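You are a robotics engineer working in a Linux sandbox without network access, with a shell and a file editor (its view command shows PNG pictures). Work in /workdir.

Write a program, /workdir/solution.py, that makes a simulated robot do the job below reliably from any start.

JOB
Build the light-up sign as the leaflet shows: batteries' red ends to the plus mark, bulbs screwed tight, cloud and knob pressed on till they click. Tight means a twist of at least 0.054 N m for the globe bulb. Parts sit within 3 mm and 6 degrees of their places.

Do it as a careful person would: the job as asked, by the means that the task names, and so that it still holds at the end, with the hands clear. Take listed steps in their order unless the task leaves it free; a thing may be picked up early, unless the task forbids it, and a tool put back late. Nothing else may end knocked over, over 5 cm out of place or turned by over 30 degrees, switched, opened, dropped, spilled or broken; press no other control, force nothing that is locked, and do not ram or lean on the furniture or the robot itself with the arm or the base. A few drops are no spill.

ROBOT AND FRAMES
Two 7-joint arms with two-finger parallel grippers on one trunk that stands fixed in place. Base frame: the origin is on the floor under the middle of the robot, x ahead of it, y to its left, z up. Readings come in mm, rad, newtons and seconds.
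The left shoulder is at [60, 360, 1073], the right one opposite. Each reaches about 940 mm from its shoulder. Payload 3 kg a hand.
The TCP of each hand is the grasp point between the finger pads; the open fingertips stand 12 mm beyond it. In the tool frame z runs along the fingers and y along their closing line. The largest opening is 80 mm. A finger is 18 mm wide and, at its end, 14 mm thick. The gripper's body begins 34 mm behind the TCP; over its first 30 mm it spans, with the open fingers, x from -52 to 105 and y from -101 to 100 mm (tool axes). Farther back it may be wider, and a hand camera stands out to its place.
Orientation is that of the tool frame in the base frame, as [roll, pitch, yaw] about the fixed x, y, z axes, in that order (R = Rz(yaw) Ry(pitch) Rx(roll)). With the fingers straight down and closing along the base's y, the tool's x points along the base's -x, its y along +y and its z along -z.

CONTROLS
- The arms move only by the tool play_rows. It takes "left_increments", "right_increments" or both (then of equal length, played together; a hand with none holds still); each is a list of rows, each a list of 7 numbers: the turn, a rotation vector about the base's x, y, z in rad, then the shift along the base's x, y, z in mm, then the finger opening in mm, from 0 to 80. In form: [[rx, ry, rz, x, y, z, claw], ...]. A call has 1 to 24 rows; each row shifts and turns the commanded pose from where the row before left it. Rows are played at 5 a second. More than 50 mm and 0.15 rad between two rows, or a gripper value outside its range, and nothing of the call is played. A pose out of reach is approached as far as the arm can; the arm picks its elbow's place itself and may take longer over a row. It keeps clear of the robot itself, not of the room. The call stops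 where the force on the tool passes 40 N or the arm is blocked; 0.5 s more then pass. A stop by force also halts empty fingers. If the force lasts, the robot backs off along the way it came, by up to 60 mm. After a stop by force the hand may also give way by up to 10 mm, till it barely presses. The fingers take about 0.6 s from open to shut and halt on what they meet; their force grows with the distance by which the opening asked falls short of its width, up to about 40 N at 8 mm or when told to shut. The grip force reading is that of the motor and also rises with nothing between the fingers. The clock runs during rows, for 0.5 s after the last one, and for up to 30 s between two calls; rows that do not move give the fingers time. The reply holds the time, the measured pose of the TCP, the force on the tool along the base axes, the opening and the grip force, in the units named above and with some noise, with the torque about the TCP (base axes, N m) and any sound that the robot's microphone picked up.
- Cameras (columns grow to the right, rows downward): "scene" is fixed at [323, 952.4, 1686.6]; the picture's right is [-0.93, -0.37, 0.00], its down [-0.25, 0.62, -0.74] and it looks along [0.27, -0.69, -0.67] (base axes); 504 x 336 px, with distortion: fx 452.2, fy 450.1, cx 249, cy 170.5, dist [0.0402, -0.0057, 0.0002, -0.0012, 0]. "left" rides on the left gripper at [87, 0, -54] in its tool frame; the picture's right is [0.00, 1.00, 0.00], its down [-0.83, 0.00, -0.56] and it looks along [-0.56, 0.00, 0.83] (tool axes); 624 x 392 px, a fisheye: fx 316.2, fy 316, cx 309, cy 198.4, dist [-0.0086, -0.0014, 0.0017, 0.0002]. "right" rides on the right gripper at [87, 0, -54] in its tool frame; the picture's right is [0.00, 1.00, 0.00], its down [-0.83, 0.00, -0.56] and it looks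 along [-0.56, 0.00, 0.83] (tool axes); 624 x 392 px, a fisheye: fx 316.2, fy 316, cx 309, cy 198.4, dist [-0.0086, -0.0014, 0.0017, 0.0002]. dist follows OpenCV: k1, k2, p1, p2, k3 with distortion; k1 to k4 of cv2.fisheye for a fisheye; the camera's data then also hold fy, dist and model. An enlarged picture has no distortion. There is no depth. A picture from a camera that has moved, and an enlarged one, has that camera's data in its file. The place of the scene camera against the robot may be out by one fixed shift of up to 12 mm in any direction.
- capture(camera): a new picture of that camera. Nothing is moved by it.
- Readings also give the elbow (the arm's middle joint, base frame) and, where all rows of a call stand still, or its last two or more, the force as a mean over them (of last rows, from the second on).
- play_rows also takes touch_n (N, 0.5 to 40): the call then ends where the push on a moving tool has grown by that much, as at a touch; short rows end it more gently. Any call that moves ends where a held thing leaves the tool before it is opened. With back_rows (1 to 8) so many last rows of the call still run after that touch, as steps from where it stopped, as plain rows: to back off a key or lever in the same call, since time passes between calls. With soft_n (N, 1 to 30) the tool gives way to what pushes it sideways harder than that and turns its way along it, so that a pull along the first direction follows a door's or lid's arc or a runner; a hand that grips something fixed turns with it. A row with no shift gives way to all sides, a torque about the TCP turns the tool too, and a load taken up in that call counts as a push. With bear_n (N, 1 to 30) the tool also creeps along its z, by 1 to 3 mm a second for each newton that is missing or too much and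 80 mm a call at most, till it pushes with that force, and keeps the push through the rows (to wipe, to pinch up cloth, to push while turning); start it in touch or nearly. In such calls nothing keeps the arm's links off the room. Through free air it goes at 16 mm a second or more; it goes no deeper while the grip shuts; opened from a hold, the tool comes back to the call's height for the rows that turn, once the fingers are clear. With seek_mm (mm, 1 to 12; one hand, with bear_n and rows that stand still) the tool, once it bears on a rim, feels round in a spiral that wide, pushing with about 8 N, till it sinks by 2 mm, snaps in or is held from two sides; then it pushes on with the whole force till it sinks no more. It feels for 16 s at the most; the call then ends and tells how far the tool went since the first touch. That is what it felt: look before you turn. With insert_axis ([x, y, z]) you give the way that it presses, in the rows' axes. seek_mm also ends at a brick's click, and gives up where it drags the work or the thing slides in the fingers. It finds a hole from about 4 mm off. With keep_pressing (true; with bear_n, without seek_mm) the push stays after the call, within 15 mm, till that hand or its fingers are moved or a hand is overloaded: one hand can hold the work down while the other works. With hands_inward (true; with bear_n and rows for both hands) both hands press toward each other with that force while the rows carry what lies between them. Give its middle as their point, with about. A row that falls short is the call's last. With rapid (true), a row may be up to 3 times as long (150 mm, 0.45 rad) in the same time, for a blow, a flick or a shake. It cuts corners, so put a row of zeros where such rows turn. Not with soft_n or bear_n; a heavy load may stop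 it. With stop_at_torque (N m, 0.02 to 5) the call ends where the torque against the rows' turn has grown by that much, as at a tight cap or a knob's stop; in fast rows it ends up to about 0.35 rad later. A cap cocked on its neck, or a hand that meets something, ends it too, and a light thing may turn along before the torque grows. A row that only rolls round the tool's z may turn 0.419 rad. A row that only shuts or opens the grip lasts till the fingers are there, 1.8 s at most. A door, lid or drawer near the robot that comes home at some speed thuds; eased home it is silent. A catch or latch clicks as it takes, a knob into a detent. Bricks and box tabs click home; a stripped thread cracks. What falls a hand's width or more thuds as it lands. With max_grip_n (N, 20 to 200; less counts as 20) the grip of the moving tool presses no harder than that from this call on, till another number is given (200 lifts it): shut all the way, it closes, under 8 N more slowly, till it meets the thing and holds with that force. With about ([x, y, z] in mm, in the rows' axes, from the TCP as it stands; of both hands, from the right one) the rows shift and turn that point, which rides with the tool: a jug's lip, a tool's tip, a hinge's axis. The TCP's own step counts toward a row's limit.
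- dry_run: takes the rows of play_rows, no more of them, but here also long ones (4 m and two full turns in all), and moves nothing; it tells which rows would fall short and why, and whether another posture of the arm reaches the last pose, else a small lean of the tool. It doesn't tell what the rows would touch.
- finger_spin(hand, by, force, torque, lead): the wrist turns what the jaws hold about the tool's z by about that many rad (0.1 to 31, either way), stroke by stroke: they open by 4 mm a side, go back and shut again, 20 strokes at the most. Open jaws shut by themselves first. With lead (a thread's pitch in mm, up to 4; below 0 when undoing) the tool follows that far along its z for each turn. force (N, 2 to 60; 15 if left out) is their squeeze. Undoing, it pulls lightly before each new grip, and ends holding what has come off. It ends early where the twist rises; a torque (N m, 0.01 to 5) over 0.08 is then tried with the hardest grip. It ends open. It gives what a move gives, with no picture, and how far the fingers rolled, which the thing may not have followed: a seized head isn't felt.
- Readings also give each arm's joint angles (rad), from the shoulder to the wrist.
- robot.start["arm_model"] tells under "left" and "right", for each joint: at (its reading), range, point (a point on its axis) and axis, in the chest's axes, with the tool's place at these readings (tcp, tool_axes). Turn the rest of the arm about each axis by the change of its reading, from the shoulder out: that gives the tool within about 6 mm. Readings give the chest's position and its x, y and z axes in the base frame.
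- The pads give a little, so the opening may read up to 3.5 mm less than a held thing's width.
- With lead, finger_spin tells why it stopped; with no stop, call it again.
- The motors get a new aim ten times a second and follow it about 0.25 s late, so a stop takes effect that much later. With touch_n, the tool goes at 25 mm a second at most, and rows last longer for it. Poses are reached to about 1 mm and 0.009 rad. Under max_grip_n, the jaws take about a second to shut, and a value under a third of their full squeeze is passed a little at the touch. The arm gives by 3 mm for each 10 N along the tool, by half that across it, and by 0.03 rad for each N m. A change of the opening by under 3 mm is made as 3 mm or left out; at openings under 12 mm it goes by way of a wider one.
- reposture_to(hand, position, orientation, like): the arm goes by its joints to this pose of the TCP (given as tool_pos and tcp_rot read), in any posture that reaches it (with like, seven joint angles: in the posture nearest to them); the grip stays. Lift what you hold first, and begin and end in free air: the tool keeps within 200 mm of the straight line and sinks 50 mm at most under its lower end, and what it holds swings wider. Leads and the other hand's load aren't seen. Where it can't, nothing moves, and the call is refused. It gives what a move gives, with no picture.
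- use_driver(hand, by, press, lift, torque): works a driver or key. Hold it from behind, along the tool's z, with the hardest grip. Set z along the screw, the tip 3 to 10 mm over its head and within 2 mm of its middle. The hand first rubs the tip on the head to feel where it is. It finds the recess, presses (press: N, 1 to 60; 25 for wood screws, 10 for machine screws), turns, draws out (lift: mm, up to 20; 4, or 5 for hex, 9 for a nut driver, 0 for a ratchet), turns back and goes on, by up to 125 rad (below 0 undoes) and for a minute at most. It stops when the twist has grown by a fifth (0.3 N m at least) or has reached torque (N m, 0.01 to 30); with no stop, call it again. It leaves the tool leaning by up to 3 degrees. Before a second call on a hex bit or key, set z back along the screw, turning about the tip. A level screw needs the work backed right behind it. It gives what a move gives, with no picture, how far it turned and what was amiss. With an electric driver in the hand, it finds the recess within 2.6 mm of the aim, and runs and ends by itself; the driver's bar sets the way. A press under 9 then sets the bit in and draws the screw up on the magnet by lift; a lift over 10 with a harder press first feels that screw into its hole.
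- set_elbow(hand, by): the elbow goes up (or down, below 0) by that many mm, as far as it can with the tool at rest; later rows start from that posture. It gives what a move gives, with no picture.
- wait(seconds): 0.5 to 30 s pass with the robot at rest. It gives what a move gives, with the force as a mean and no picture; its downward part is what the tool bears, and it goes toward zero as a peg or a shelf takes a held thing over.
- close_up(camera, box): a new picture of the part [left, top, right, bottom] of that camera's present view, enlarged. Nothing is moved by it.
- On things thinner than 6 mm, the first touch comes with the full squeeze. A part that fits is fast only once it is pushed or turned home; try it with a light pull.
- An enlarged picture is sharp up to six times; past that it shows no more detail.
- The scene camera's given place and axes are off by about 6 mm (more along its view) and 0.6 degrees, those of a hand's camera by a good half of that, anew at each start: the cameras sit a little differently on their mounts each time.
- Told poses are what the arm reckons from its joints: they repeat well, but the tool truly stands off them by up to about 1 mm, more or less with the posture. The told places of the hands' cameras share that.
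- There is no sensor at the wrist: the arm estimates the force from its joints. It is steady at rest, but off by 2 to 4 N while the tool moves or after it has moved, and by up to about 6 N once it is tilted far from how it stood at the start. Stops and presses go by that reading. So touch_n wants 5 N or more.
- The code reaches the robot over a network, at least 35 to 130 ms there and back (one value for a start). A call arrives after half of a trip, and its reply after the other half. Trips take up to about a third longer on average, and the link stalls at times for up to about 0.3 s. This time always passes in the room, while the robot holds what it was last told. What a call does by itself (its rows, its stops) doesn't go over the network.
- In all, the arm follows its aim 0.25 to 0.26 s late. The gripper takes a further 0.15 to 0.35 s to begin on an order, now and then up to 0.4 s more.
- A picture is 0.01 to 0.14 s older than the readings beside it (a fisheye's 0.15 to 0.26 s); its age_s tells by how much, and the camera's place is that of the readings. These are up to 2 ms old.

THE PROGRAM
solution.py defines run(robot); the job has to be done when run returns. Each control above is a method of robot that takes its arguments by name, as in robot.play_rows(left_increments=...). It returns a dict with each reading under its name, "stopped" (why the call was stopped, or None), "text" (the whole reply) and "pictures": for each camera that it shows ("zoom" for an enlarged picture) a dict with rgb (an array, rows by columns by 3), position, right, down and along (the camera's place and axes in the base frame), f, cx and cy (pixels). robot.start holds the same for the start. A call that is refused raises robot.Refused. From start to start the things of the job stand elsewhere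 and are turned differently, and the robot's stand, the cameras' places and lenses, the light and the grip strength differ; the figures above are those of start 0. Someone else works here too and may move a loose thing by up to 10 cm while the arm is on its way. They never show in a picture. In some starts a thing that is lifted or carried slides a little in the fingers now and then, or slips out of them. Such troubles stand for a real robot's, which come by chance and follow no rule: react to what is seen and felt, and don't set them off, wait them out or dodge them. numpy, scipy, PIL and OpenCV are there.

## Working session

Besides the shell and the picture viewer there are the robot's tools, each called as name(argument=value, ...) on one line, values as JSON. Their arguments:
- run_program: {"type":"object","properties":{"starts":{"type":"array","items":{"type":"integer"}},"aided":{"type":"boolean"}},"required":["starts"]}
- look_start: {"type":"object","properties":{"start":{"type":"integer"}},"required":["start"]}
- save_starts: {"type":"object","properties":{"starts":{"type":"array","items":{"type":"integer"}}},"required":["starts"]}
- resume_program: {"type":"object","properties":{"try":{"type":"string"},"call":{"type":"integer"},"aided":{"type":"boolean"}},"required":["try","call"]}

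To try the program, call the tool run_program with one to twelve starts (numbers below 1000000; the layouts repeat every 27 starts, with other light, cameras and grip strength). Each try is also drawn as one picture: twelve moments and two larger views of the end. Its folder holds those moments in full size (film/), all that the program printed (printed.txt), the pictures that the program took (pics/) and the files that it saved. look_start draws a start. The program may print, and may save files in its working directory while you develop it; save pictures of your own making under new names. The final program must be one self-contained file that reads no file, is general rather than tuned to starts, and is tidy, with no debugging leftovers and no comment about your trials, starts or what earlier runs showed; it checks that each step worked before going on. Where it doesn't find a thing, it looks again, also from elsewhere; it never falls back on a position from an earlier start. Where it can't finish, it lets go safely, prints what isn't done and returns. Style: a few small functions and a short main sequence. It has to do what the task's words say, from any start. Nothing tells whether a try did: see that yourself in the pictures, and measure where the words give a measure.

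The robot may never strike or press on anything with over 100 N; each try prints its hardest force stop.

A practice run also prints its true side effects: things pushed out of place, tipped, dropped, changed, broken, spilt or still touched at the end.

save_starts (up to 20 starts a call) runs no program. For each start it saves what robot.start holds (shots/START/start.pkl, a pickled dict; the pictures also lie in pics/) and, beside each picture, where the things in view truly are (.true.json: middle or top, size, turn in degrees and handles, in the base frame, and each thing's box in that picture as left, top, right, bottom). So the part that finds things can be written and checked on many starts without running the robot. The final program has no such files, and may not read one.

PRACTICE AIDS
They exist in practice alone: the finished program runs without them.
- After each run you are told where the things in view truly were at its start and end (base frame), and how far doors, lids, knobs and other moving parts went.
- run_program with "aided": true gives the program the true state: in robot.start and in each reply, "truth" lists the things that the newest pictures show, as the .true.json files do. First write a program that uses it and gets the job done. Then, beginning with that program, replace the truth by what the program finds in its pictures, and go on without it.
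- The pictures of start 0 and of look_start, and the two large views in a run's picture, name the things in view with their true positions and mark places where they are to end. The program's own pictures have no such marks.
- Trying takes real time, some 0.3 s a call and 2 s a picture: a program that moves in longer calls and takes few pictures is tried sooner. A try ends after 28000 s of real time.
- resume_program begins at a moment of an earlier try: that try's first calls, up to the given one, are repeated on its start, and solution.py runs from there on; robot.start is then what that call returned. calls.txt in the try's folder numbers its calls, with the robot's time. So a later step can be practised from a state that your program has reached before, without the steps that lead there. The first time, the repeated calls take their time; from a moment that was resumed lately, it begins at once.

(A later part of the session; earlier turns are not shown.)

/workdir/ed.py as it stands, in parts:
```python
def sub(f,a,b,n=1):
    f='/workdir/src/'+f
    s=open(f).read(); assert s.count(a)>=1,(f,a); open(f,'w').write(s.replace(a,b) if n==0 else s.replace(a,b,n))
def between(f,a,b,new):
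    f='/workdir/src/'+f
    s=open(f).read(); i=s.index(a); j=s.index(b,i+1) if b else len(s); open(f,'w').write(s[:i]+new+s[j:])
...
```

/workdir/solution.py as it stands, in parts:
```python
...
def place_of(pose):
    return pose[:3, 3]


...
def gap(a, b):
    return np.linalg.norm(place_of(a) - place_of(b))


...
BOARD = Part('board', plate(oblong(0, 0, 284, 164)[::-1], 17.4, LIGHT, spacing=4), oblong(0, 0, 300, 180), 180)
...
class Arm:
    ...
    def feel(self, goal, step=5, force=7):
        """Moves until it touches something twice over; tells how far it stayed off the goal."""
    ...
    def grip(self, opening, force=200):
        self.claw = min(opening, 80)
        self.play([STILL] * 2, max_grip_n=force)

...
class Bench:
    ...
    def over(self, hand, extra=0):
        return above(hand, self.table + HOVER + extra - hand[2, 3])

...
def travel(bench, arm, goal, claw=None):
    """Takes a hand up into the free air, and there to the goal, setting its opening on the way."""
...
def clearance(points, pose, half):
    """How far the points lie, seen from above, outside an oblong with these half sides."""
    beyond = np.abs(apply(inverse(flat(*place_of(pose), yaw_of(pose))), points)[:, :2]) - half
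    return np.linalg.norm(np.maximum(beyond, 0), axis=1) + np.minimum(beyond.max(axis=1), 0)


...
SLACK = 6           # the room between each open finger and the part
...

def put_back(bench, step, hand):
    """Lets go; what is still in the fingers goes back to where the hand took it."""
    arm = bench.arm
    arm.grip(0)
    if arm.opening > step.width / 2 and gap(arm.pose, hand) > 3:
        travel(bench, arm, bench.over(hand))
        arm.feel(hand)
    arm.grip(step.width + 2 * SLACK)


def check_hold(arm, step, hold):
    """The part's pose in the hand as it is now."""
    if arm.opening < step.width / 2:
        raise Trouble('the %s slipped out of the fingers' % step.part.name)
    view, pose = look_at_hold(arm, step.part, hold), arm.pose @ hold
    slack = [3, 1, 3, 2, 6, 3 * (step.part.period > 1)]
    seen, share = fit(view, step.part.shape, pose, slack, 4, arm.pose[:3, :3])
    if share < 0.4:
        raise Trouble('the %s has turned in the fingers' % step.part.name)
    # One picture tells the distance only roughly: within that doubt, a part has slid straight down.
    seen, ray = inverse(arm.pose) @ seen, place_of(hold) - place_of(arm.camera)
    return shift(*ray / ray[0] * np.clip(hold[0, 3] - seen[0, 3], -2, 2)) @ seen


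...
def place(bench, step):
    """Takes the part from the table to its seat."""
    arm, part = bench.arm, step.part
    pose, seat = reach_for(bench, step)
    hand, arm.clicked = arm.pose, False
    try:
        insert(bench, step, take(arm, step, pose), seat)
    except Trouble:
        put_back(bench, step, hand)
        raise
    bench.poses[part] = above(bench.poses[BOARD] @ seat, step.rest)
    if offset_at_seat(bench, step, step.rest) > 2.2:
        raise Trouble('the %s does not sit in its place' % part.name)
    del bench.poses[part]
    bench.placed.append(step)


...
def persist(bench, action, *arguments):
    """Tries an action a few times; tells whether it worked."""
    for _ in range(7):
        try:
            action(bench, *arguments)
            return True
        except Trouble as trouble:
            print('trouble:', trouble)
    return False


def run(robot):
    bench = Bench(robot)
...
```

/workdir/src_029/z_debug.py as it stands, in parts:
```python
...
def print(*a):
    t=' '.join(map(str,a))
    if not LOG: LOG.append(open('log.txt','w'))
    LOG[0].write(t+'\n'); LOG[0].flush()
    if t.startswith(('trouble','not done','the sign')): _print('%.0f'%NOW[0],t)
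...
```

```bash
cd /workdir; P=runs/030_start46/pics; python mont.py /tmp/m46.png $P/057_zoom.png $P/061_zoom.png $P/066_zoom.png $P/067_zoom.png $P/088_zoom.png $P/092_zoom.png $P/096_zoom.png $P/097_zoom.png $P/112_zoom.png $P/119_zoom.png $P/134_zoom.png $P/156_zoom.png $P/165_zoom.png $P/166_zoom.png $P/177_zoom.png $P/184_zoom.png $P/206_zoom.png $P/215_zoom.png $P/229_zoom.png $P/235_zoom.png -c 5 -s 320; cat mont.py
```

```text
import sys,cv2,numpy as np
def mont(files,out,cols=3,sz=624,flip=False,gain=1.0):
    ims=[]
    for f in files:
        a=cv2.imread(f)
        if a is None: a=np.zeros((sz,sz,3),np.uint8)
        if flip: a=a[::-1,::-1]
        s=sz/max(a.shape[:2]); a=cv2.resize(a,None,fx=s,fy=s,interpolation=cv2.INTER_AREA)
        if gain!=1: a=(255*(a/255.)**(1/gain)).astype(np.uint8)
        b=np.zeros((sz,sz,3),np.uint8); b[:a.shape[0],:a.shape[1]]=a[:sz,:sz]
        cv2.putText(b,f.split('/')[-1][:-4],(4,16),0,0.5,(0,255,255),1)
        ims.append(b)
    while len(ims)%cols: ims.append(np.zeros_like(ims[0]))
    cv2.imwrite(out,np.vstack([np.hstack(ims[i:i+cols]) for i in range(0,len(ims),cols)]))
if __name__=='__main__':
    import argparse
    p=argparse.ArgumentParser(); p.add_argument('out'); p.add_argument('files',nargs='+'); p.add_argument('-c',type=int,default=3); p.add_argument('-s',type=int,default=624); p.add_argument('-f',action='store_true'); p.add_argument('-g',type=float,default=1.0)
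    a=p.parse_args(); mont(a.files,a.out,a.c,a.s,a.f,a.g)
```

View /tmp/m46.png

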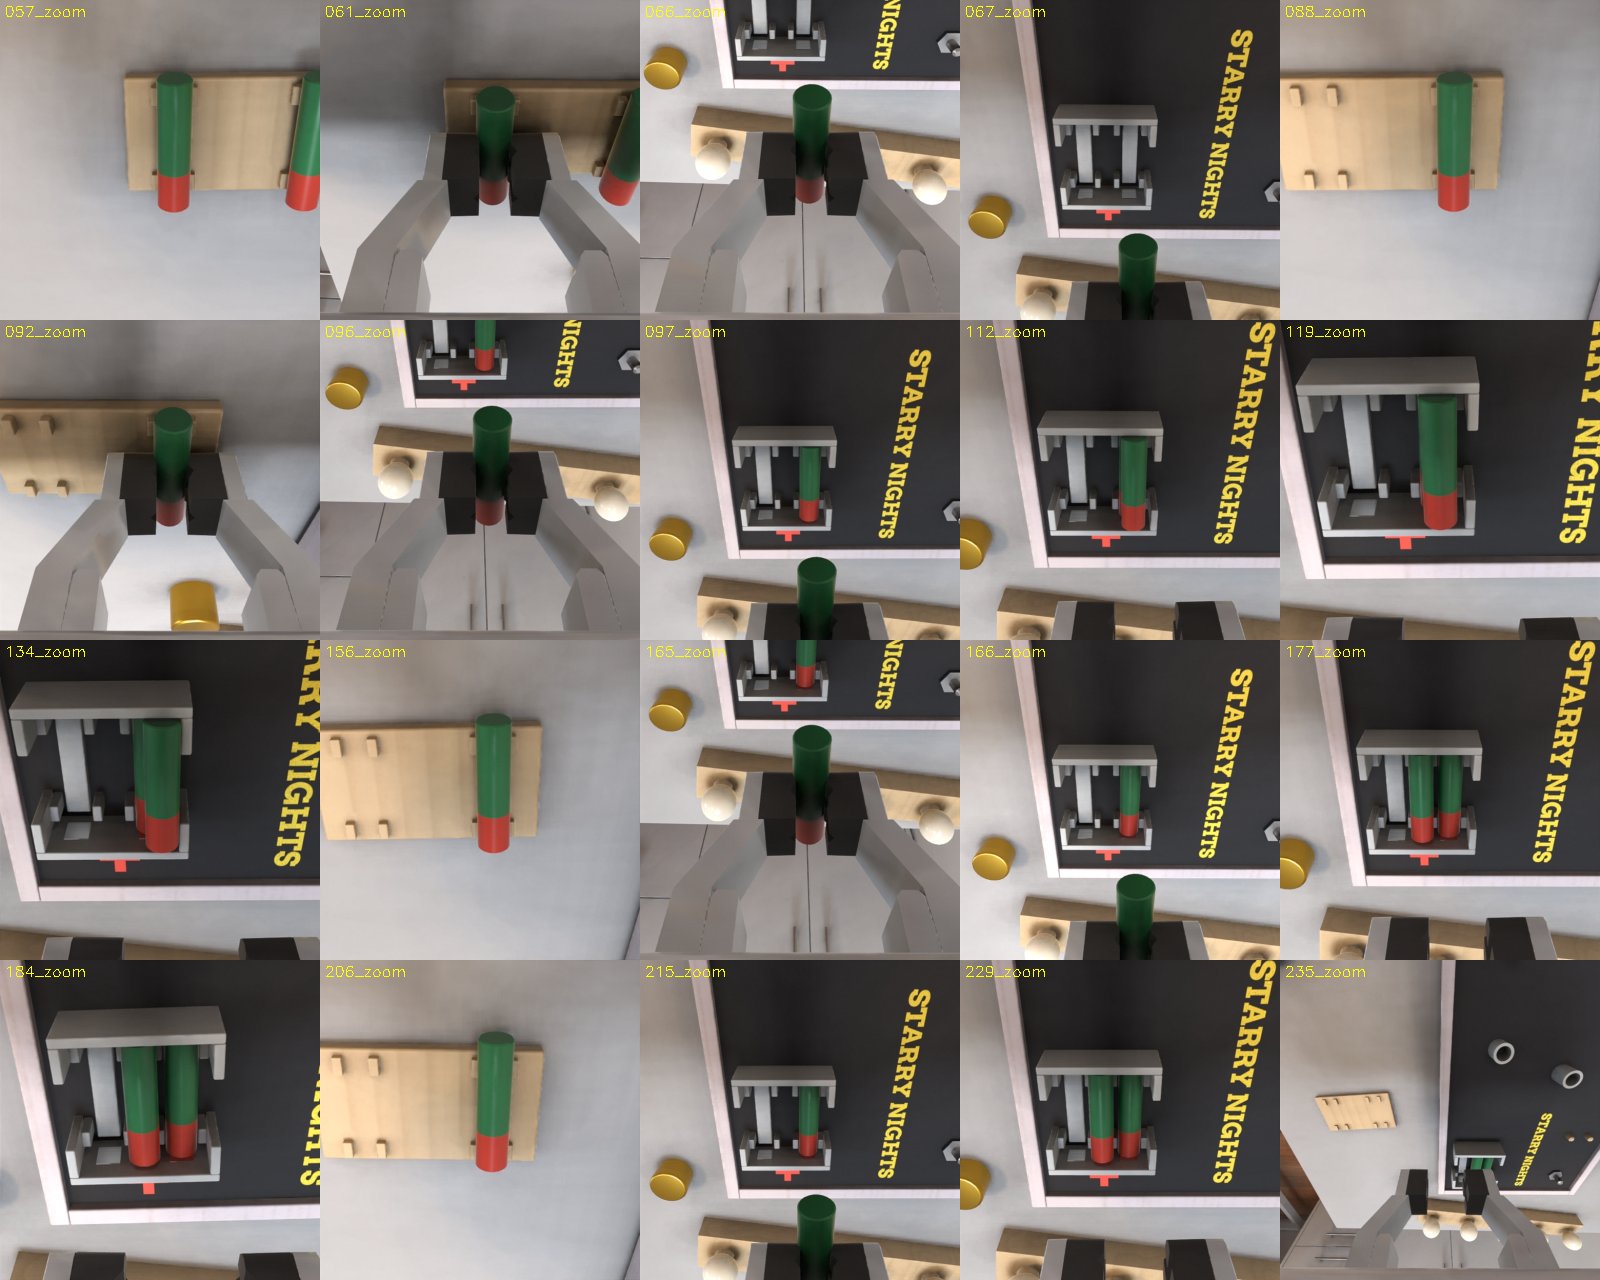

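```bash
cd /workdir; ls runs | wc -l; for d in runs/*/; do f=$d/printed.txt; if grep -qi "slip\|left the tool" $f $d/log.txt 2>/dev/null; then echo "== $d: $(grep -i 'trouble\|not done\|built' $f | cut -c1-70 | tr '\n' '|' | cut -c1-330)"; fi; done
```

```text
144
== runs/014_start32/: trouble: the cloud slipped out of the fingers|trouble: the bulb is not where it was|trouble: the bulb is not where it was|trouble: the bulb is not where it was|not done: bulb|
== runs/014_start36/: trouble: the star slipped out of the fingers|
== runs/014_start39/: trouble: the star slipped out of the fingers|
== runs/014_start7/: trouble: the cloud slipped out of the fingers|trouble: the bulb is not where it was|trouble: the bulb is not where it was|trouble: the bulb is not where it was|not done: bulb|
== runs/016_start29/: 140 trouble: the part slipped out of the fingers|1072 the sign is built|
== runs/016_start38/: 277 trouble: the part slipped out of the fingers|1215 the sign is built|
== runs/018_start64/: 37 trouble: mode star2|256 trouble: the part slipped out of the fingers|288 trouble: (test ends)|288 trouble: (test ends)|288 trouble: (test ends)|288 trouble: (test ends)|288 trouble: (test ends)|319 the sign is built|
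== runs/019_start115/: 261 trouble: the part slipped out of the fingers|274 trouble: the fingers do not get down by the moon|290 trouble: the fingers do not get down by the moon|304 trouble: the fingers do not get down by the moon|308 trouble: the board is not back in its place|311 trouble: the board is not back in its place|314 trouble: the board is 
== runs/019_start121/: 285 trouble: the part slipped out of the fingers|1127 the sign is built|
== runs/020_start135/: 82 trouble: INJECTED drop of battery at 0.94|116 trouble: the battery lay askew|226 trouble: INJECTED drop of cloud at 0.97|264 trouble: the cloud lay askew|286 trouble: INJECTED drop of cloud at 0.95|306 trouble: the cloud lay askew|335 trouble: the part slipped out of the fingers|441 trouble: INJECTED drop of moon at 0.98|500 
== runs/021_start136/: 138 trouble: INJECTED drop of moon at 0.42|179 trouble: the moon lay askew|213 trouble: INJECTED drop of moon at 0.87|246 trouble: the part slipped out of the fingers|283 trouble: the moon lay askew|314 trouble: INJECTED drop of moon at 0.89|353 trouble: the part slipped out of the fingers|389 trouble: INJECTED drop of moon at 0
== runs/021_start137/: 60 trouble: the cloud is not well in the fingers|149 trouble: the part slipped out of the fingers|175 trouble: INJECTED drop of moon at 0.96|217 trouble: the moon lay askew|242 trouble: INJECTED drop of moon at 0.68|275 trouble: the moon lay askew|304 trouble: INJECTED drop of moon at 0.73|336 trouble: the moon lay askew|364 tro
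== runs/021_start139/: 136 trouble: INJECTED drop of moon at 0.59|176 trouble: the part slipped out of the fingers|207 trouble: the moon lay askew|233 trouble: INJECTED drop of moon at 0.81|264 trouble: the moon lay askew|289 trouble: INJECTED drop of moon at 0.92|321 trouble: the moon lay askew|348 trouble: INJECTED drop of moon at 0.78|370 trouble: 
== runs/021_start141/: 131 trouble: INJECTED drop of moon at 0.96|193 trouble: the moon lay askew|220 trouble: INJECTED drop of moon at 0.44|252 trouble: the moon lay askew|281 trouble: the moon lay askew|310 trouble: the moon lay askew|341 trouble: the moon lay askew|370 trouble: the part slipped out of the fingers|402 not done: moon, star, bulb, bul
== runs/021_start144/: 139 trouble: INJECTED drop of moon at 0.52|182 trouble: the moon lay askew|213 trouble: INJECTED drop of moon at 0.77|257 trouble: the moon lay askew|289 trouble: INJECTED drop of moon at 0.95|334 trouble: the moon lay askew|364 trouble: INJECTED drop of moon at 0.86|396 trouble: the part slipped out of the fingers|434 trouble: 
== runs/022_start139/: 129 trouble: the part slipped out of the fingers|180 trouble: the moon lay askew|238 trouble: INJECTED drop of star at 0.57|269 trouble: the star lay askew|294 trouble: INJECTED drop of star at 0.77|322 trouble: the star lay askew|347 trouble: INJECTED drop of star at 0.47|382 trouble: the star lay askew|447 the sign is built|
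== runs/023_start113/: 224 trouble: the part slipped out of the fingers|229 trouble: the board is not where it was|234 trouble: the board is not where it was|239 trouble: the board is not where it was|244 trouble: the board is not where it was|249 trouble: the board is not where it was|254 trouble: the board is not where it was|331 trouble: the part s
== runs/024_start113/: 66 trouble: the part slipped out of the fingers|245 trouble: the part slipped out of the fingers|
== runs/024_start145/: 68 trouble: the part slipped out of the fingers|
== runs/025_start164/: 152 trouble: the part slipped out of the fingers|173 trouble: the cloud lay askew|194 trouble: the cloud lay askew|216 trouble: the cloud lay askew|237 trouble: the cloud lay askew|259 trouble: the cloud lay askew|280 trouble: the cloud lay askew|286 not done: cloud, moon, star, bulb, bulb, bulb, bulb, bulb, knob|
== runs/026_start113/: 70 trouble: the part slipped out of the fingers|256 trouble: the part slipped out of the fingers|
== runs/026_start162/: 69 trouble: the part slipped out of the fingers|222 trouble: the part slipped out of the fingers|271 trouble: the part slipped out of the fingers|324 trouble: the part slipped out of the fingers|
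== runs/026_start171/: 69 trouble: the part slipped out of the fingers|226 trouble: the part slipped out of the fingers|
== runs/026_start172/: 70 trouble: the part slipped out of the fingers|
== runs/027_start113/: 448 trouble: the part slipped out of the fingers|
== runs/029_start15/: trouble: the part slipped out of the fingers|the sign is built|
== runs/029_start23/: trouble: the part slipped out of the fingers|the sign is built|
== runs/030_start46/: trouble: the part slipped out of the fingers|trouble: the battery does not sit in its place|trouble: the battery lay askew|trouble: the battery lay askew|trouble: the battery does not sit in its place|trouble: the battery lay askew|trouble: the battery does not sit in its place|not done: battery, battery, cloud, moon, star, bulb
== runs/030_start50/: trouble: the part slipped out of the fingers|the sign is built|
```

```bash
cd /workdir; cat build.sh; cat src/y_drop.py; echo ------; cat src/z_debug.py; echo -----; cat ed.py; cat show.sh brief.sh
```

```text
cd /workdir; cat src/a_head.py src/b_shapes.py src/c_vision.py src/d_arm.py src/e_bench.py src/f_steps.py > solution.py
if [ "$1" != final ]; then cat src/z_debug.py $1 >> solution.py; fi
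python3 -c "import solution"


# ---- drop test (dev): lets parts fall over the board on their way to the seat
import random
DROPS={}; _insert=insert; _fp=fit_part; _prep=prepare
def prepare(bench):
    _prep(bench); random.seed(int(1000*bench.poses[BOARD][0,3]))
def insert(bench,step,hold,seat):
    arm=bench.arm; n=DROPS.get(step,0)
    if n<{CLOUD:0,MOON:1,STAR:3}.get(step.part,0):
        DROPS[step]=n+1
        a=bench.over(arm.pose); b=bench.over(bench.poses[BOARD]@seat@inverse(hold),20)
        for _ in range(100):
            f=random.uniform(.3,1); g=nudge(a,f*np.r_[place_of(b)-place_of(a),0,0,wrap(yaw_of(b)-yaw_of(a))])
            if clearance([place_of(g)],bench.poses[BOARD],BOARD.half)[0]<10: break
        travel(bench,arm,g); arm.grip(80)
        raise Trouble('INJECTED drop of %s at %.2f'%(step.part.name,f))
    _insert(bench,step,hold,seat)
def persist(bench,action,*arguments):
    left=5
    while left:
        try: action(bench,*arguments); return True
        except Trouble as t:
            print('trouble:',t); left=5 if 'INJ' in str(t) else left-1
    return False
def fit_part(bench,step):
    if step.part is CELL: bench.done.append(step); return
    if step.part in (BULB,KNOB): bench.done.append(step); return
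    _fp(bench,step)
------


# ---- dev logging
import pickle, sys, time, traceback
_print=print; LOG=[]
def print(*a):
    t=' '.join(map(str,a))
    if not LOG: LOG.append(open('log.txt','w'))
    LOG[0].write(t+'\n'); LOG[0].flush()
    if t.startswith(('trouble','not done','the sign')): _print('%.0f'%NOW[0],t)
np.set_printoptions(precision=2, suppress=True, linewidth=200)
def pp(p): return '(%.1f %.1f %.1f | %.1f %.1f %.1f)'%(*place_of(p), *rotvec_of(turn(z=-yaw_of(p))@p)[:2], yaw_of(p))
def extra(rep):
    t=' / '.join(l[:300] for l in rep['text'].split('\n') if not l.startswith(('left_', 'right_', 'chest', 'time', 'left joints', 'right joints','stops so far')))
    return t.replace("the force on the tool changed by as much as was asked; the commanded pose now lies on the row's line, as far along as the tool got",'TOUCH')
def caller():
    names=[f.name for f in traceback.extract_stack()[:-2] if not f.name.startswith('<') and f.name not in ('persist','run','w','play','call','note')]
    return '>'.join(names[-3:])
NOW=[0]; COUNT=[0]; LAST=[None,None]
_note=Arm.note
def note(self,reply):
    _note(self,reply); NOW[0]=reply['time']; e=extra(reply)
    if e and reply['time']>0 and 'look' not in caller(): print('   %.1f %s %s F%s op %.1f: %s'%(reply['time'],caller(),pp(self.pose),np.array(reply[self.side+'_force']),self.opening,e))
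Arm.note=note
def flush():
    if LAST[0] is not None: cv2.imwrite(LAST[1][0]+'.jpg',LAST[1][1],[1,88])
_look=Arm.look
def look(self,*a):
    flush(); v=_look(self,*a); COUNT[0]+=1
    v.name='%03d_%s'%(COUNT[0],caller().split('>')[-1] if 'look_at' not in caller() else 'hold'); v.hand=self.pose
    LAST[:]=v,(v.name,v.picture['rgb'][:,:,::-1].copy())
    pic=dict(v.picture); pic['rgb']=cv2.imencode('.png',pic['rgb'])[1]
    pickle.dump(dict(pic=pic,mount=self.mount,hand=self.pose),open(v.name+'.pkl','wb'))
    return v
Arm.look=look
_fit=fit
def fit(view,shape,pose,*a):
    p,q=_fit(view,shape,pose,*a); c=caller()
    if ('spot' not in c or q>0.6) and a[0] is not ASKEW and 'match_at' not in c:
        if view is LAST[0]:
            for u in view.project(apply(p,outline_in(view,shape,p)[0])):
                if abs(u).max()<2000: cv2.circle(LAST[1][1],(int(u[0]*16),int(u[1]*16)),10 if 'spot' not in c else 4,(255,0,255),-1,cv2.LINE_AA,4)
    if 'spot' not in c and 'survey' not in c and a[0] is not ASKEW and 'match_at' not in c:
        A=flat(*place_of(pose),yaw_of(view.hand))
        print('  ',view.name,c,'%.2f'%q,pp(p),'d',pp(inverse(A)@p@inverse(pose)@A))
    return p,q
def wrapf(name,show):
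    f=globals()[name]
    def w(*a,**k):
        t=time.process_time(); r=f(*a,**k); print('%.1f %s'%(NOW[0],name),show(r,*a),'[%.1fs]'%(time.process_time()-t)); return r
    globals()[name]=w
wrapf('survey',lambda r,b,*a:' '.join('%s(%.0f %.0f %.0f)'%(k.name.split()[-1],*place_of(p)[:2],yaw_of(p)) for k,p in b.poses.items() if k in b.loose()))
wrapf('calibrate',lambda r,b:(b.arm.mount,b.table))
wrapf('best_stand',lambda r,b,p,c,*a:'%s %s -> %s cost %.1f'%(p.name,pp(b.poses[p]),pp(r),c(r)))
wrapf('choose_grasp',lambda r,b,s,p,o:'%s room %.0f %s roll %.0f short %.0f'%(s.part.name,finger_room(s,p@r[0],o),pp(p@r[0]),b.arm.roll(p@r[0]),b.arm.shortfall(p@r[0]))+' seat %s short %.0f'%(pp(b.poses[BOARD]@r[1]@r[0]),b.arm.shortfall(b.poses[BOARD]@r[1]@r[0])))
wrapf('take',lambda r,a,s,p:'%s hold %s op %.1f'%(s.part.name,pp(r),a.opening))
wrapf('check_hold',lambda r,a,s,h:('kept ' if gap(r,h)<1.5 and twist(r,h)<3 else 'SLID ')+pp(shift(*place_of(r)-place_of(h))@turn(*rotvec_of(r@inverse(h)))))
wrapf('insert',lambda r,b,s,h,seat:'%s at %s'%(s.part.name,pp(inverse(b.poses[BOARD]@seat)@b.arm.pose@h)))
wrapf('make_room',lambda r,b,s,*a:pp(b.poses[s.part]))
wrapf('sight',lambda r,b,p,g:'%s %s'%(p.name,r is not None and pp(r)))
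wrapf('retrieve',lambda r,b,s,p:pp(b.arm.pose))
wrapf('shut_on',lambda r,a,s:'%s %.1f of %.1f at %s'%(r,a.opening,s.width,pp(a.pose)))
wrapf('offset_at_seat',lambda r,*a:'%.2f'%r)
wrapf('press',lambda r,b,s:'z %.1f F %s'%(b.arm.pose[2,3]-b.table-s.seat[2,3]-s.top,b.arm.reply['left_force']))
_match=match
def match(view,part,centre,reach,*a):
    r=_match(view,part,centre,reach,*a)
    if 'spot' not in caller(): print('   rating %s %.2f'%(part.name,r[0]))
    else: RATE[part]=max(RATE.get(part,0),r[0])
    return r
RATE={}
_survey=survey
def survey(b,*a):
    RATE.clear(); _survey(b,*a); print('   ratings',' '.join('%s %.2f'%(k.name.split()[-1],v) for k,v in RATE.items()))
_run=run
def run(robot):
    try: _run(robot)
    finally: flush()
_sight=sight
def sight(b,part,g):
    p=_sight(b,part,g); view=LAST[0]
    if p is not None:
        for u in view.project(apply(p,outline_in(view,part.shape,p)[0])):
            if abs(u).max()<2000: cv2.circle(LAST[1][1],(int(u[0]*16),int(u[1]*16)),14,(255,0,255),-1,cv2.LINE_AA,4)
    return p
-----
def sub(f,a,b,n=1):
    f='/workdir/src/'+f
    s=open(f).read(); assert s.count(a)>=1,(f,a); open(f,'w').write(s.replace(a,b) if n==0 else s.replace(a,b,n))
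def between(f,a,b,new):
    f='/workdir/src/'+f
    s=open(f).read(); i=s.index(a); j=s.index(b,i+1) if b else len(s); open(f,'w').write(s[:i]+new+s[j:])
A,B,C,D,E,F,Z='a_head.py b_shapes.py c_vision.py d_arm.py e_bench.py f_steps.py z_debug.py'.split()
# show.sh RUN START [width] ; brief.sh hides routine lines
grep -v -E '^(left_|right_|chest|time)' runs/$1_start$2/log.txt | sed 's/_run_code>//' | cut -c1-${3:-260}
sh show.sh $1 $2 ${3:-230} | grep -v -E '_calibrate |sight_board|choose_grasp|check_hold kept|_sight |_hold |_offset_at_seat |   rating'
```

```bash
cd /workdir; python - <<'EOF'
from ed import *
between(F,'def put_back(','def check_hold(','''def put_back(bench, step, hand):
    """Lets go; what is still in the fingers goes back to where the hand took it. Tells whether there was any."""
    arm = bench.arm
    arm.grip(0)
    held = arm.opening > step.width / 2
    if held and gap(arm.pose, hand) > 3:
        travel(bench, arm, bench.over(hand))
        arm.feel(hand)
    arm.grip(arm.opening + 2 * SLACK)
    return held


''')
sub(F,'''    except Trouble:
        put_back(bench, step, hand)
        raise
''','''    except Trouble as trouble:
        held = put_back(bench, step, hand)
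        if held or clearance([place_of(arm.pose)], bench.poses[BOARD] @ seat, part.half) > 25:
            raise
        print('trouble:', trouble)      # lost over its seat, the part may have dropped right into it
''')
EOF
sh build.sh; sed -n '/^def place(/,/^def fit_part/p' solution.py | head -30
```

```text
def place(bench, step):
    """Takes the part from the table to its seat."""
    arm, part = bench.arm, step.part
    pose, seat = reach_for(bench, step)
    hand, arm.clicked = arm.pose, False
    try:
        insert(bench, step, take(arm, step, pose), seat)
    except Trouble as trouble:
        held = put_back(bench, step, hand)
        if held or clearance([place_of(arm.pose)], bench.poses[BOARD] @ seat, part.half) > 25:
            raise
        print('trouble:', trouble)      # lost over its seat, the part may have dropped right into it
    bench.poses[part] = above(bench.poses[BOARD] @ seat, step.rest)
    if offset_at_seat(bench, step, step.rest) > 2.2:
        raise Trouble('the %s does not sit in its place' % part.name)
    del bench.poses[part]
    bench.placed.append(step)


def fit_part(bench, step):
```

run_program(starts=[46,43,48,50,15,23])

```text
start 46: the program ran to its end; ended at 1221 s after 529 calls; force stops 0; side effects: none; picture: runs/031_start46/film.png
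truly, at the start (base frame, mm): sign board middle [801.0, 80.0, 757.0], turned -88.0 degrees; large star middle [806.0, 370.0, 751.0], turned -97.0 degrees; crescent moon middle [632.0, 334.0, 745.0], turned -105.0 degrees; globe bulb middle [703.0, -119.0, 767.0], turned -98.0 degrees; globe bulb middle [757.0, -127.0, 767.0], turned -98.0 degrees; globe bulb middle [812.0, -134.0, 767.0], turned -98.0 degrees; globe bulb middle [866.0, -142.0, 767.0], turned -98.0 degrees; globe bulb middle [921.0, -150.0, 767.0], turned -98.0 degrees; small battery middle [604.0, 50.0, 751.0], turned -85.0 degrees; small battery middle [645.0, 53.0, 751.0], turned -85.0 degrees; cloud cover middle [603.0, 202.0, 747.0], turned -92.0 degrees; dimmer knob middle [672.0, -56.0, 748.0], turned -86.0 degrees; bulb holder middle [812.0, -134.0, 749.0], turned -98.0 degrees; battery rest middle [625.0, 51.0, 744.0], turned -85.0 degrees
truly, at the end (base frame, mm): sign board middle [798.0, 82.0, 757.0], turned -83.0 degrees; large star middle [793.0, 143.0, 765.0], turned -83.0 degrees; crescent moon middle [857.0, 29.0, 759.0], turned -83.0 degrees; globe bulb middle [835.0, 147.0, 778.0], turned -114.0 degrees; globe bulb middle [795.0, 190.0, 778.0], turned -110.0 degrees; globe bulb middle [806.0, 96.0, 778.0], turned 160.0 degrees; globe bulb middle [742.0, 166.0, 778.0], turned -111.0 degrees; globe bulb middle [749.0, 107.0, 778.0], turned -172.0 degrees; cloud cover middle [760.0, -11.0, 777.0], turned -83.0 degrees; dimmer knob middle [863.0, -24.0, 766.0], turned -110.0 degrees
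1221 the sign is built

start 43: the program ran to its end; ended at 1145 s after 482 calls; force stops 0; side effects: none; picture: runs/031_start43/film.png
truly, at the start (base frame, mm): sign board middle [796.0, 56.0, 757.0], turned -92.0 degrees; large star middle [763.0, 353.0, 751.0], turned -99.0 degrees; crescent moon middle [614.0, 373.0, 745.0], turned -81.0 degrees; globe bulb middle [637.0, -162.0, 767.0], turned -84.0 degrees; globe bulb middle [691.0, -157.0, 767.0], turned -84.0 degrees; globe bulb middle [746.0, -151.0, 767.0], turned -84.0 degrees; globe bulb middle [801.0, -145.0, 767.0], turned -84.0 degrees; globe bulb middle [855.0, -139.0, 767.0], turned -84.0 degrees; small battery middle [599.0, 50.0, 751.0], turned -61.0 degrees; small battery middle [635.0, 70.0, 751.0], turned -61.0 degrees; cloud cover middle [635.0, 187.0, 747.0], turned -108.0 degrees; dimmer knob middle [580.0, -19.0, 748.0], turned -115.0 degrees; bulb holder middle [746.0, -151.0, 749.0], turned -84.0 degrees; battery rest middle [617.0, 60.0, 744.0], turned -61.0 degrees
truly, at the end (base frame, mm): sign board middle [792.0, 62.0, 757.0], turned -88.0 degrees; large star middle [791.0, 122.0, 765.0], turned -88.0 degrees; crescent moon middle [847.0, 4.0, 759.0], turned -88.0 degrees; globe bulb middle [834.0, 124.0, 778.0], turned 156.0 degrees; globe bulb middle [798.0, 170.0, 778.0], turned 155.0 degrees; globe bulb middle [801.0, 75.0, 778.0], turned 155.0 degrees; globe bulb middle [742.0, 149.0, 778.0], turned 156.0 degrees; globe bulb middle [745.0, 91.0, 778.0], turned 155.0 degrees; cloud cover middle [746.0, -28.0, 777.0], turned -88.0 degrees; dimmer knob middle [849.0, -49.0, 766.0], turned -83.0 degrees
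1145 the sign is built

start 48: the program ran to its end; ended at 1090 s after 469 calls; force stops 0; side effects: none; picture: runs/031_start48/film.png
truly, at the start (base frame, mm): sign board middle [795.0, 84.0, 757.0], turned -91.0 degrees; large star middle [845.0, 375.0, 751.0], turned -75.0 degrees; crescent moon middle [593.0, 365.0, 745.0], turned -131.0 degrees; globe bulb middle [675.0, -123.0, 767.0], turned -96.0 degrees; globe bulb middle [729.0, -129.0, 767.0], turned -96.0 degrees; globe bulb middle [784.0, -134.0, 767.0], turned -96.0 degrees; globe bulb middle [839.0, -140.0, 767.0], turned -96.0 degrees; globe bulb middle [894.0, -145.0, 767.0], turned -96.0 degrees; small battery middle [572.0, 56.0, 751.0], turned -66.0 degrees; small battery middle [610.0, 73.0, 751.0], turned -66.0 degrees; cloud cover middle [636.0, 233.0, 747.0], turned -103.0 degrees; dimmer knob middle [622.0, -45.0, 748.0], turned -78.0 degrees; battery rest middle [591.0, 65.0, 744.0], turned -66.0 degrees; bulb holder middle [784.0, -134.0, 749.0], turned -96.0 degrees
truly, at the end (base frame, mm): sign board middle [791.0, 87.0, 757.0], turned -88.0 degrees; large star middle [790.0, 148.0, 765.0], turned -88.0 degrees; crescent moon middle [844.0, 29.0, 759.0], turned -88.0 degrees; globe bulb middle [833.0, 148.0, 778.0], turned 125.0 degrees; globe bulb middle [797.0, 195.0, 778.0], turned 154.0 degrees; globe bulb middle [800.0, 100.0, 778.0], turned 153.0 degrees; globe bulb middle [742.0, 175.0, 778.0], turned 153.0 degrees; globe bulb middle [743.0, 117.0, 778.0], turned 125.0 degrees; cloud cover middle [744.0, -2.0, 777.0], turned -89.0 degrees; dimmer knob middle [846.0, -24.0, 766.0], turned -50.0 degrees
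1090 the sign is built

start 50: the program ran to its end; ended at 1215 s after 517 calls; force stops 0; side effects: none; picture: runs/031_start50/film.png
truly, at the start (base frame, mm): sign board middle [830.0, 60.0, 757.0], turned -91.0 degrees; large star middle [830.0, 383.0, 751.0], turned -78.0 degrees; crescent moon middle [651.0, 362.0, 745.0], turned -117.0 degrees; globe bulb middle [600.0, -161.0, 767.0], turned -85.0 degrees; globe bulb middle [655.0, -156.0, 767.0], turned -85.0 degrees; globe bulb middle [709.0, -152.0, 767.0], turned -85.0 degrees; globe bulb middle [764.0, -148.0, 767.0], turned -85.0 degrees; globe bulb middle [819.0, -143.0, 767.0], turned -85.0 degrees; small battery middle [633.0, 116.0, 751.0], turned -116.0 degrees; small battery middle [671.0, 97.0, 751.0], turned -116.0 degrees; cloud cover middle [676.0, 215.0, 747.0], turned -67.0 degrees; dimmer knob middle [634.0, -87.0, 748.0], turned -92.0 degrees; battery rest middle [652.0, 107.0, 744.0], turned -116.0 degrees; bulb holder middle [709.0, -152.0, 749.0], turned -85.0 degrees
truly, at the end (base frame, mm): sign board middle [828.0, 66.0, 757.0], turned -88.0 degrees; large star middle [826.0, 127.0, 765.0], turned -88.0 degrees; crescent moon middle [882.0, 9.0, 759.0], turned -88.0 degrees; globe bulb middle [869.0, 128.0, 778.0], turned 96.0 degrees; globe bulb middle [833.0, 174.0, 778.0], turned 155.0 degrees; globe bulb middle [837.0, 79.0, 778.0], turned -178.0 degrees; globe bulb middle [778.0, 154.0, 778.0], turned -176.0 degrees; globe bulb middle [780.0, 95.0, 778.0], turned -175.0 degrees; cloud cover middle [782.0, -23.0, 777.0], turned -88.0 degrees; dimmer knob middle [884.0, -45.0, 766.0], turned -60.0 degrees
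179 trouble: the part slipped out of the fingers
215 trouble: the cloud lay askew
1215 the sign is built

start 15: the program ran to its end; ended at 1168 s after 525 calls; force stops 0; side effects: none; picture: runs/031_start15/film.png
truly, at the start (base frame, mm): sign board middle [814.0, 65.0, 757.0], turned -97.0 degrees; large star middle [786.0, 389.0, 751.0], turned -67.0 degrees; crescent moon middle [602.0, 354.0, 745.0], turned -120.0 degrees; globe bulb middle [609.0, -152.0, 767.0], turned -86.0 degrees; globe bulb middle [663.0, -149.0, 767.0], turned -86.0 degrees; globe bulb middle [718.0, -145.0, 767.0], turned -86.0 degrees; globe bulb middle [773.0, -141.0, 767.0], turned -86.0 degrees; globe bulb middle [828.0, -138.0, 767.0], turned -86.0 degrees; small battery middle [599.0, 68.0, 751.0], turned -72.0 degrees; small battery middle [639.0, 81.0, 751.0], turned -72.0 degrees; cloud cover middle [637.0, 169.0, 747.0], turned -81.0 degrees; dimmer knob middle [591.0, -57.0, 748.0], turned -101.0 degrees; bulb holder middle [718.0, -145.0, 749.0], turned -86.0 degrees; battery rest middle [619.0, 75.0, 744.0], turned -72.0 degrees
truly, at the end (base frame, mm): sign board middle [810.0, 69.0, 757.0], turned -95.0 degrees; large star middle [817.0, 130.0, 765.0], turned -95.0 degrees; crescent moon middle [857.0, 5.0, 759.0], turned -95.0 degrees; globe bulb middle [859.0, 125.0, 778.0], turned 116.0 degrees; globe bulb middle [829.0, 176.0, 778.0], turned 116.0 degrees; globe bulb middle [821.0, 81.0, 778.0], turned 147.0 degrees; globe bulb middle [772.0, 162.0, 778.0], turned 146.0 degrees; globe bulb middle [767.0, 104.0, 778.0], turned 148.0 degrees; cloud cover middle [753.0, -14.0, 777.0], turned -95.0 degrees; dimmer knob middle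 [852.0, -48.0, 766.0], turned -78.0 degrees
1138 trouble: the part slipped out of the fingers
1168 the sign is built

start 23: the program ran to its end; ended at 462 s after 307 calls; force stops 0; side effects: none; picture: runs/031_start23/film.png
truly, at the start (base frame, mm): sign board middle [830.0, 60.0, 757.0], turned -91.0 degrees; large star middle [830.0, 383.0, 751.0], turned -78.0 degrees; crescent moon middle [651.0, 362.0, 745.0], turned -117.0 degrees; globe bulb middle [600.0, -161.0, 767.0], turned -85.0 degrees; globe bulb middle [655.0, -156.0, 767.0], turned -85.0 degrees; globe bulb middle [709.0, -152.0, 767.0], turned -85.0 degrees; globe bulb middle [764.0, -148.0, 767.0], turned -85.0 degrees; globe bulb middle [819.0, -143.0, 767.0], turned -85.0 degrees; small battery middle [633.0, 116.0, 751.0], turned -116.0 degrees; small battery middle [671.0, 97.0, 751.0], turned -116.0 degrees; cloud cover middle [676.0, 215.0, 747.0], turned -67.0 degrees; dimmer knob middle [634.0, -87.0, 748.0], turned -92.0 degrees; bulb holder middle [709.0, -152.0, 749.0], turned -85.0 degrees; battery rest middle [652.0, 107.0, 744.0], turned -116.0 degrees
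truly, at the end (base frame, mm): sign board middle [831.0, 61.0, 757.0], turned -90.0 degrees; large star middle [831.0, 121.0, 765.0], turned -90.0 degrees; crescent moon middle [883.0, 1.0, 759.0], turned -90.0 degrees; globe bulb middle [875.0, 121.0, 782.0], turned -120.0 degrees; globe bulb middle [655.0, -156.0, 767.0], turned -85.0 degrees; globe bulb middle [709.0, -152.0, 767.0], turned -85.0 degrees; globe bulb middle [764.0, -148.0, 767.0], turned -85.0 degrees; globe bulb middle [819.0, -143.0, 767.0], turned -85.0 degrees; cloud cover middle [781.0, -27.0, 777.0], turned -90.0 degrees; dimmer knob middle [634.0, -87.0, 748.0], turned -92.0 degrees
371 trouble: the hand does not get there
374 trouble: the hand does not get there
377 trouble: the hand does not get there
380 trouble: the hand does not get there
383 trouble: the hand does not get there
386 trouble: the hand does not get there
390 trouble: the hand does not get there
462 not done: bulb, bulb, bulb, bulb, bulb, knob
```

```bash
cd /workdir; sh brief.sh 031 23 330 | tail -60
```

```text
150.3 offset_at_seat 0.52 [0.2s]
   157.9 fit_part>press (748.6 17.5 781.2 | 0.0 0.5 -96.7) F[-1.4  2.8  8.4] op 0.0: heard: snap
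157.9 press z 12.7 F [-1.4, 2.8, 8.4] [0.0s]
163.4 survey board(817 98 -96) holder(709 -150 94) rest(651 107 64) star(823 383 66) cloud(675 215 -66) moon(647 357 -114) knob(632 -85 0) [0.8s]
167.5 sight cloud (676.3 215.8 740.5 | 0.0 0.0 -66.7) [0.3s]
174.7 shut_on True 50.2 of 51.0 at (674.0 218.5 757.5 | 0.1 -0.0 -67.0) [0.0s]
174.7 take cloud hold (3.8 1.4 -17.0 | -0.1 0.0 0.6) op 50.2 [0.1s]
190.3 insert cloud at (0.0 0.9 1.6 | 0.5 -0.3 0.8) [0.3s]
193.3 offset_at_seat 1.03 [0.2s]
   204.7 fit_part>press (759.9 17.0 796.8 | 0.2 0.2 -96.8) F[-1.8  0.4 23.1] op 0.0: heard: snap
204.7 press z 12.0 F [-1.8, 0.4, 23.1] [0.0s]
210.0 survey board(817 98 -96) holder(709 -150 94) rest(651 107 64) star(823 383 66) moon(647 357 -115) knob(635 -87 0) [0.7s]
210.0 best_stand board (817.1 97.8 740.5 | 0.0 0.0 -96.5) -> (799.1 147.8 740.5 | 0.0 0.0 -100.6) cost 40.3 [0.2s]
233.2 survey board(798 141 -101) holder(709 -151 94) rest(651 107 64) star(823 382 66) moon(647 357 -114) knob(632 -86 0) [0.8s]
241.6 sight moon (648.1 357.4 740.5 | 0.0 0.0 -116.5) [0.3s]
247.7 shut_on True 23.3 of 24.0 at (652.6 371.3 754.8 | -0.0 12.2 153.5) [0.0s]
247.7 take moon hold (1.9 13.9 -14.2 | -12.2 -0.2 89.0) op 23.3 [0.1s]
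261.8 insert moon at (0.3 -0.1 0.2 | 0.2 -0.1 2.5) [0.3s]
265.2 offset_at_seat 0.28 [0.2s]
272.6 survey board(799 142 -101) holder(709 -150 94) rest(652 107 64) star(823 382 66) knob(633 -85 0) [0.7s]
276.9 sight star (823.7 382.4 740.5 | 0.0 0.0 66.1) [0.2s]
282.4 shut_on True 24.4 of 26.0 at (823.2 382.4 762.3 | 0.0 -0.1 -23.9) [0.0s]
282.4 take star hold (0.8 0.2 -21.8 | 0.1 0.0 89.9) op 24.4 [0.1s]
299.9 insert star at (-0.1 -0.1 0.0 | -0.3 -0.1 0.2) [0.3s]
303.0 offset_at_seat 0.46 [0.2s]
306.4 survey board(799 142 -101) holder(709 -150 94) rest(651 107 64) knob(633 -88 0) [0.5s]
306.4 best_stand board (798.5 141.6 740.5 | 0.0 0.0 -101.3) -> (822.5 331.6 740.5 | 0.0 0.0 -95.6) cost 27.2 [0.5s]
336.2 survey board(822 323 -96) holder(709 -150 94) rest(651 107 64) knob(633 -85 -0) [0.6s]
341.1 sight bulb (600.6 -160.4 774.5 | 0.0 0.0 93.8) [0.1s]
346.1 shut_on True 23.1 of 25.0 at (600.3 -161.6 778.5 | -0.2 10.0 -101.4) [0.0s]
346.1 take bulb hold (-0.2 0.4 -4.1 | 2.4 9.7 -164.9) op 23.1 [0.1s]
360.3 insert bulb at (-0.2 -0.1 7.6 | 0.2 0.4 0.3) [0.3s]
363.2 offset_at_seat 0.22 [0.2s]
   368.0 screw>travel>move (870.4 378.8 846.7 | 1.1 -1.1 -0.9) F[-0.8  4.   1.6] op 34.9: left hand out of reach, approached as far as the arm can: row 20 (row 20: the arm is stretched; short by 2.0 mm and 0.122 rad)
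   369.8 screw>travel>move (869.4 378.4 846.2 | 0.6 -0.8 6.7) F[-0.9  4.   1.1] op 34.9: left hand out of reach, approached as far as the arm can: row 2 (row 2: the arm is stretched; short by 3.0 mm and 0.122 rad)
trouble: the hand does not get there
   371.3 screw>travel>move (868.7 377.9 845.9 | 0.6 -0.6 10.3) F[-2.9  3.8  0.7] op 34.9: left hand out of reach, approached as far as the arm can: row 1 (row 1: the arm is stretched; short by 3.0 mm and 0.07 rad)
   373.1 screw>travel>move (868.4 378.7 845.9 | 0.2 -0.6 15.6) F[-1.   3.  -0.9] op 34.9: left hand out of reach, approached as far as the arm can: row 2 (row 2: the arm is stretched; short by 5.0 mm and 0.105 rad)
trouble: the hand does not get there
   374.6 screw>travel>move (868.3 378.8 845.7 | 0.1 -0.6 16.9) F[-1.7  2.3 -1.2] op 34.9: left hand out of reach, approached as far as the arm can: row 1 (row 1: the arm is stretched; short by 5.0 mm and 0.087 rad)
   376.1 screw>travel>move (868.5 378.9 845.9 | 0.1 -0.6 17.7) F[-2.3  1.7  0.3] op 34.9: left hand out of reach, approached as far as the arm can: row 1 (row 1: the arm is stretched; short by 5.0 mm and 0.07 rad)
trouble: the hand does not get there
   377.6 screw>travel>move (868.4 378.9 845.6 | 0.1 -0.5 18.2) F[-1.9  2.2 -0.2] op 34.9: left hand out of reach, approached as far as the arm can: row 1 (row 1: the arm is stretched; short by 5.0 mm and 0.052 rad)
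   379.3 screw>travel>move (868.4 378.9 845.7 | 0.1 -0.5 18.2) F[-1.8  2.2 -0.3] op 34.9: left hand out of reach, approached as far as the arm can: row 1 (row 1: the arm is stretched; short by 5.0 mm and 0.052 rad)
trouble: the hand does not get there
   380.8 screw>travel>move (868.0 378.6 846.1 | 0.2 -0.4 18.7) F[-0.7  1.6  1.2] op 34.9: left hand out of reach, approached as far as the arm can: row 1 (row 1: the arm is stretched; short by 5.0 mm and 0.052 rad)
   382.4 screw>travel>move (868.0 378.6 845.9 | 0.2 -0.4 19.2) F[-1.1  1.3  0.1] op 34.9: left hand out of reach, approached as far as the arm can: row 1 (row 1: the arm is stretched; short by 6.0 mm and 0.035 rad)
trouble: the hand does not get there
   384.0 screw>travel>move (868.0 378.6 845.9 | 0.2 -0.4 19.2) F[-1.1  1.3  0.2] op 34.9: left hand out of reach, approached as far as the arm can: row 1 (row 1: the arm is stretched; short by 6.0 mm and 0.035 rad)
   385.6 screw>travel>move (867.7 379.0 846.2 | -0.2 -0.2 19.7) F[-1.7  1.4  1.2] op 34.9: left hand out of reach, approached as far as the arm can: row 1 (row 1: the arm is stretched; short by 6.0 mm and 0.035 rad)
trouble: the hand does not get there
   387.2 screw>travel>move (867.7 379.1 845.8 | -0.2 -0.2 19.7) F[-1.3  1.3  0.7] op 34.9: left hand out of reach, approached as far as the arm can: row 1 (row 1: the arm is stretched; short by 6.0 mm and 0.017 rad)
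   388.7 screw>travel>move (867.7 379.1 845.8 | -0.2 -0.2 20.2) F[-1.7  0.4  0.4] op 34.9: left hand out of reach, approached as far as the arm can: row 1 (row 1: the arm is stretched; short by 6.0 mm and 0.017 rad)
trouble: the hand does not get there
393.5 survey board(822 323 -96) holder(709 -151 94) rest(651 107 64) knob(634 -88 -0) [0.6s]
393.5 best_stand board (821.5 323.2 740.5 | 0.0 0.0 -96.1) -> (828.3 60.2 740.5 | 0.0 0.0 -90.6) cost 0.0 [0.0s]
432.5 survey board(828 80 -90) holder(709 -151 94) rest(651 107 64) knob(633 -85 -0) [0.6s]
432.5 best_stand board (827.9 79.9 740.5 | 0.0 0.0 -89.9) -> (828.3 60.2 740.5 | 0.0 0.0 -90.6) cost 0.0 [0.1s]
457.6 survey board(829 61 -90) holder(709 -151 94) rest(651 107 64) knob(633 -88 -0) [0.6s]
not done: bulb, bulb, bulb, bulb, bulb, knob
```

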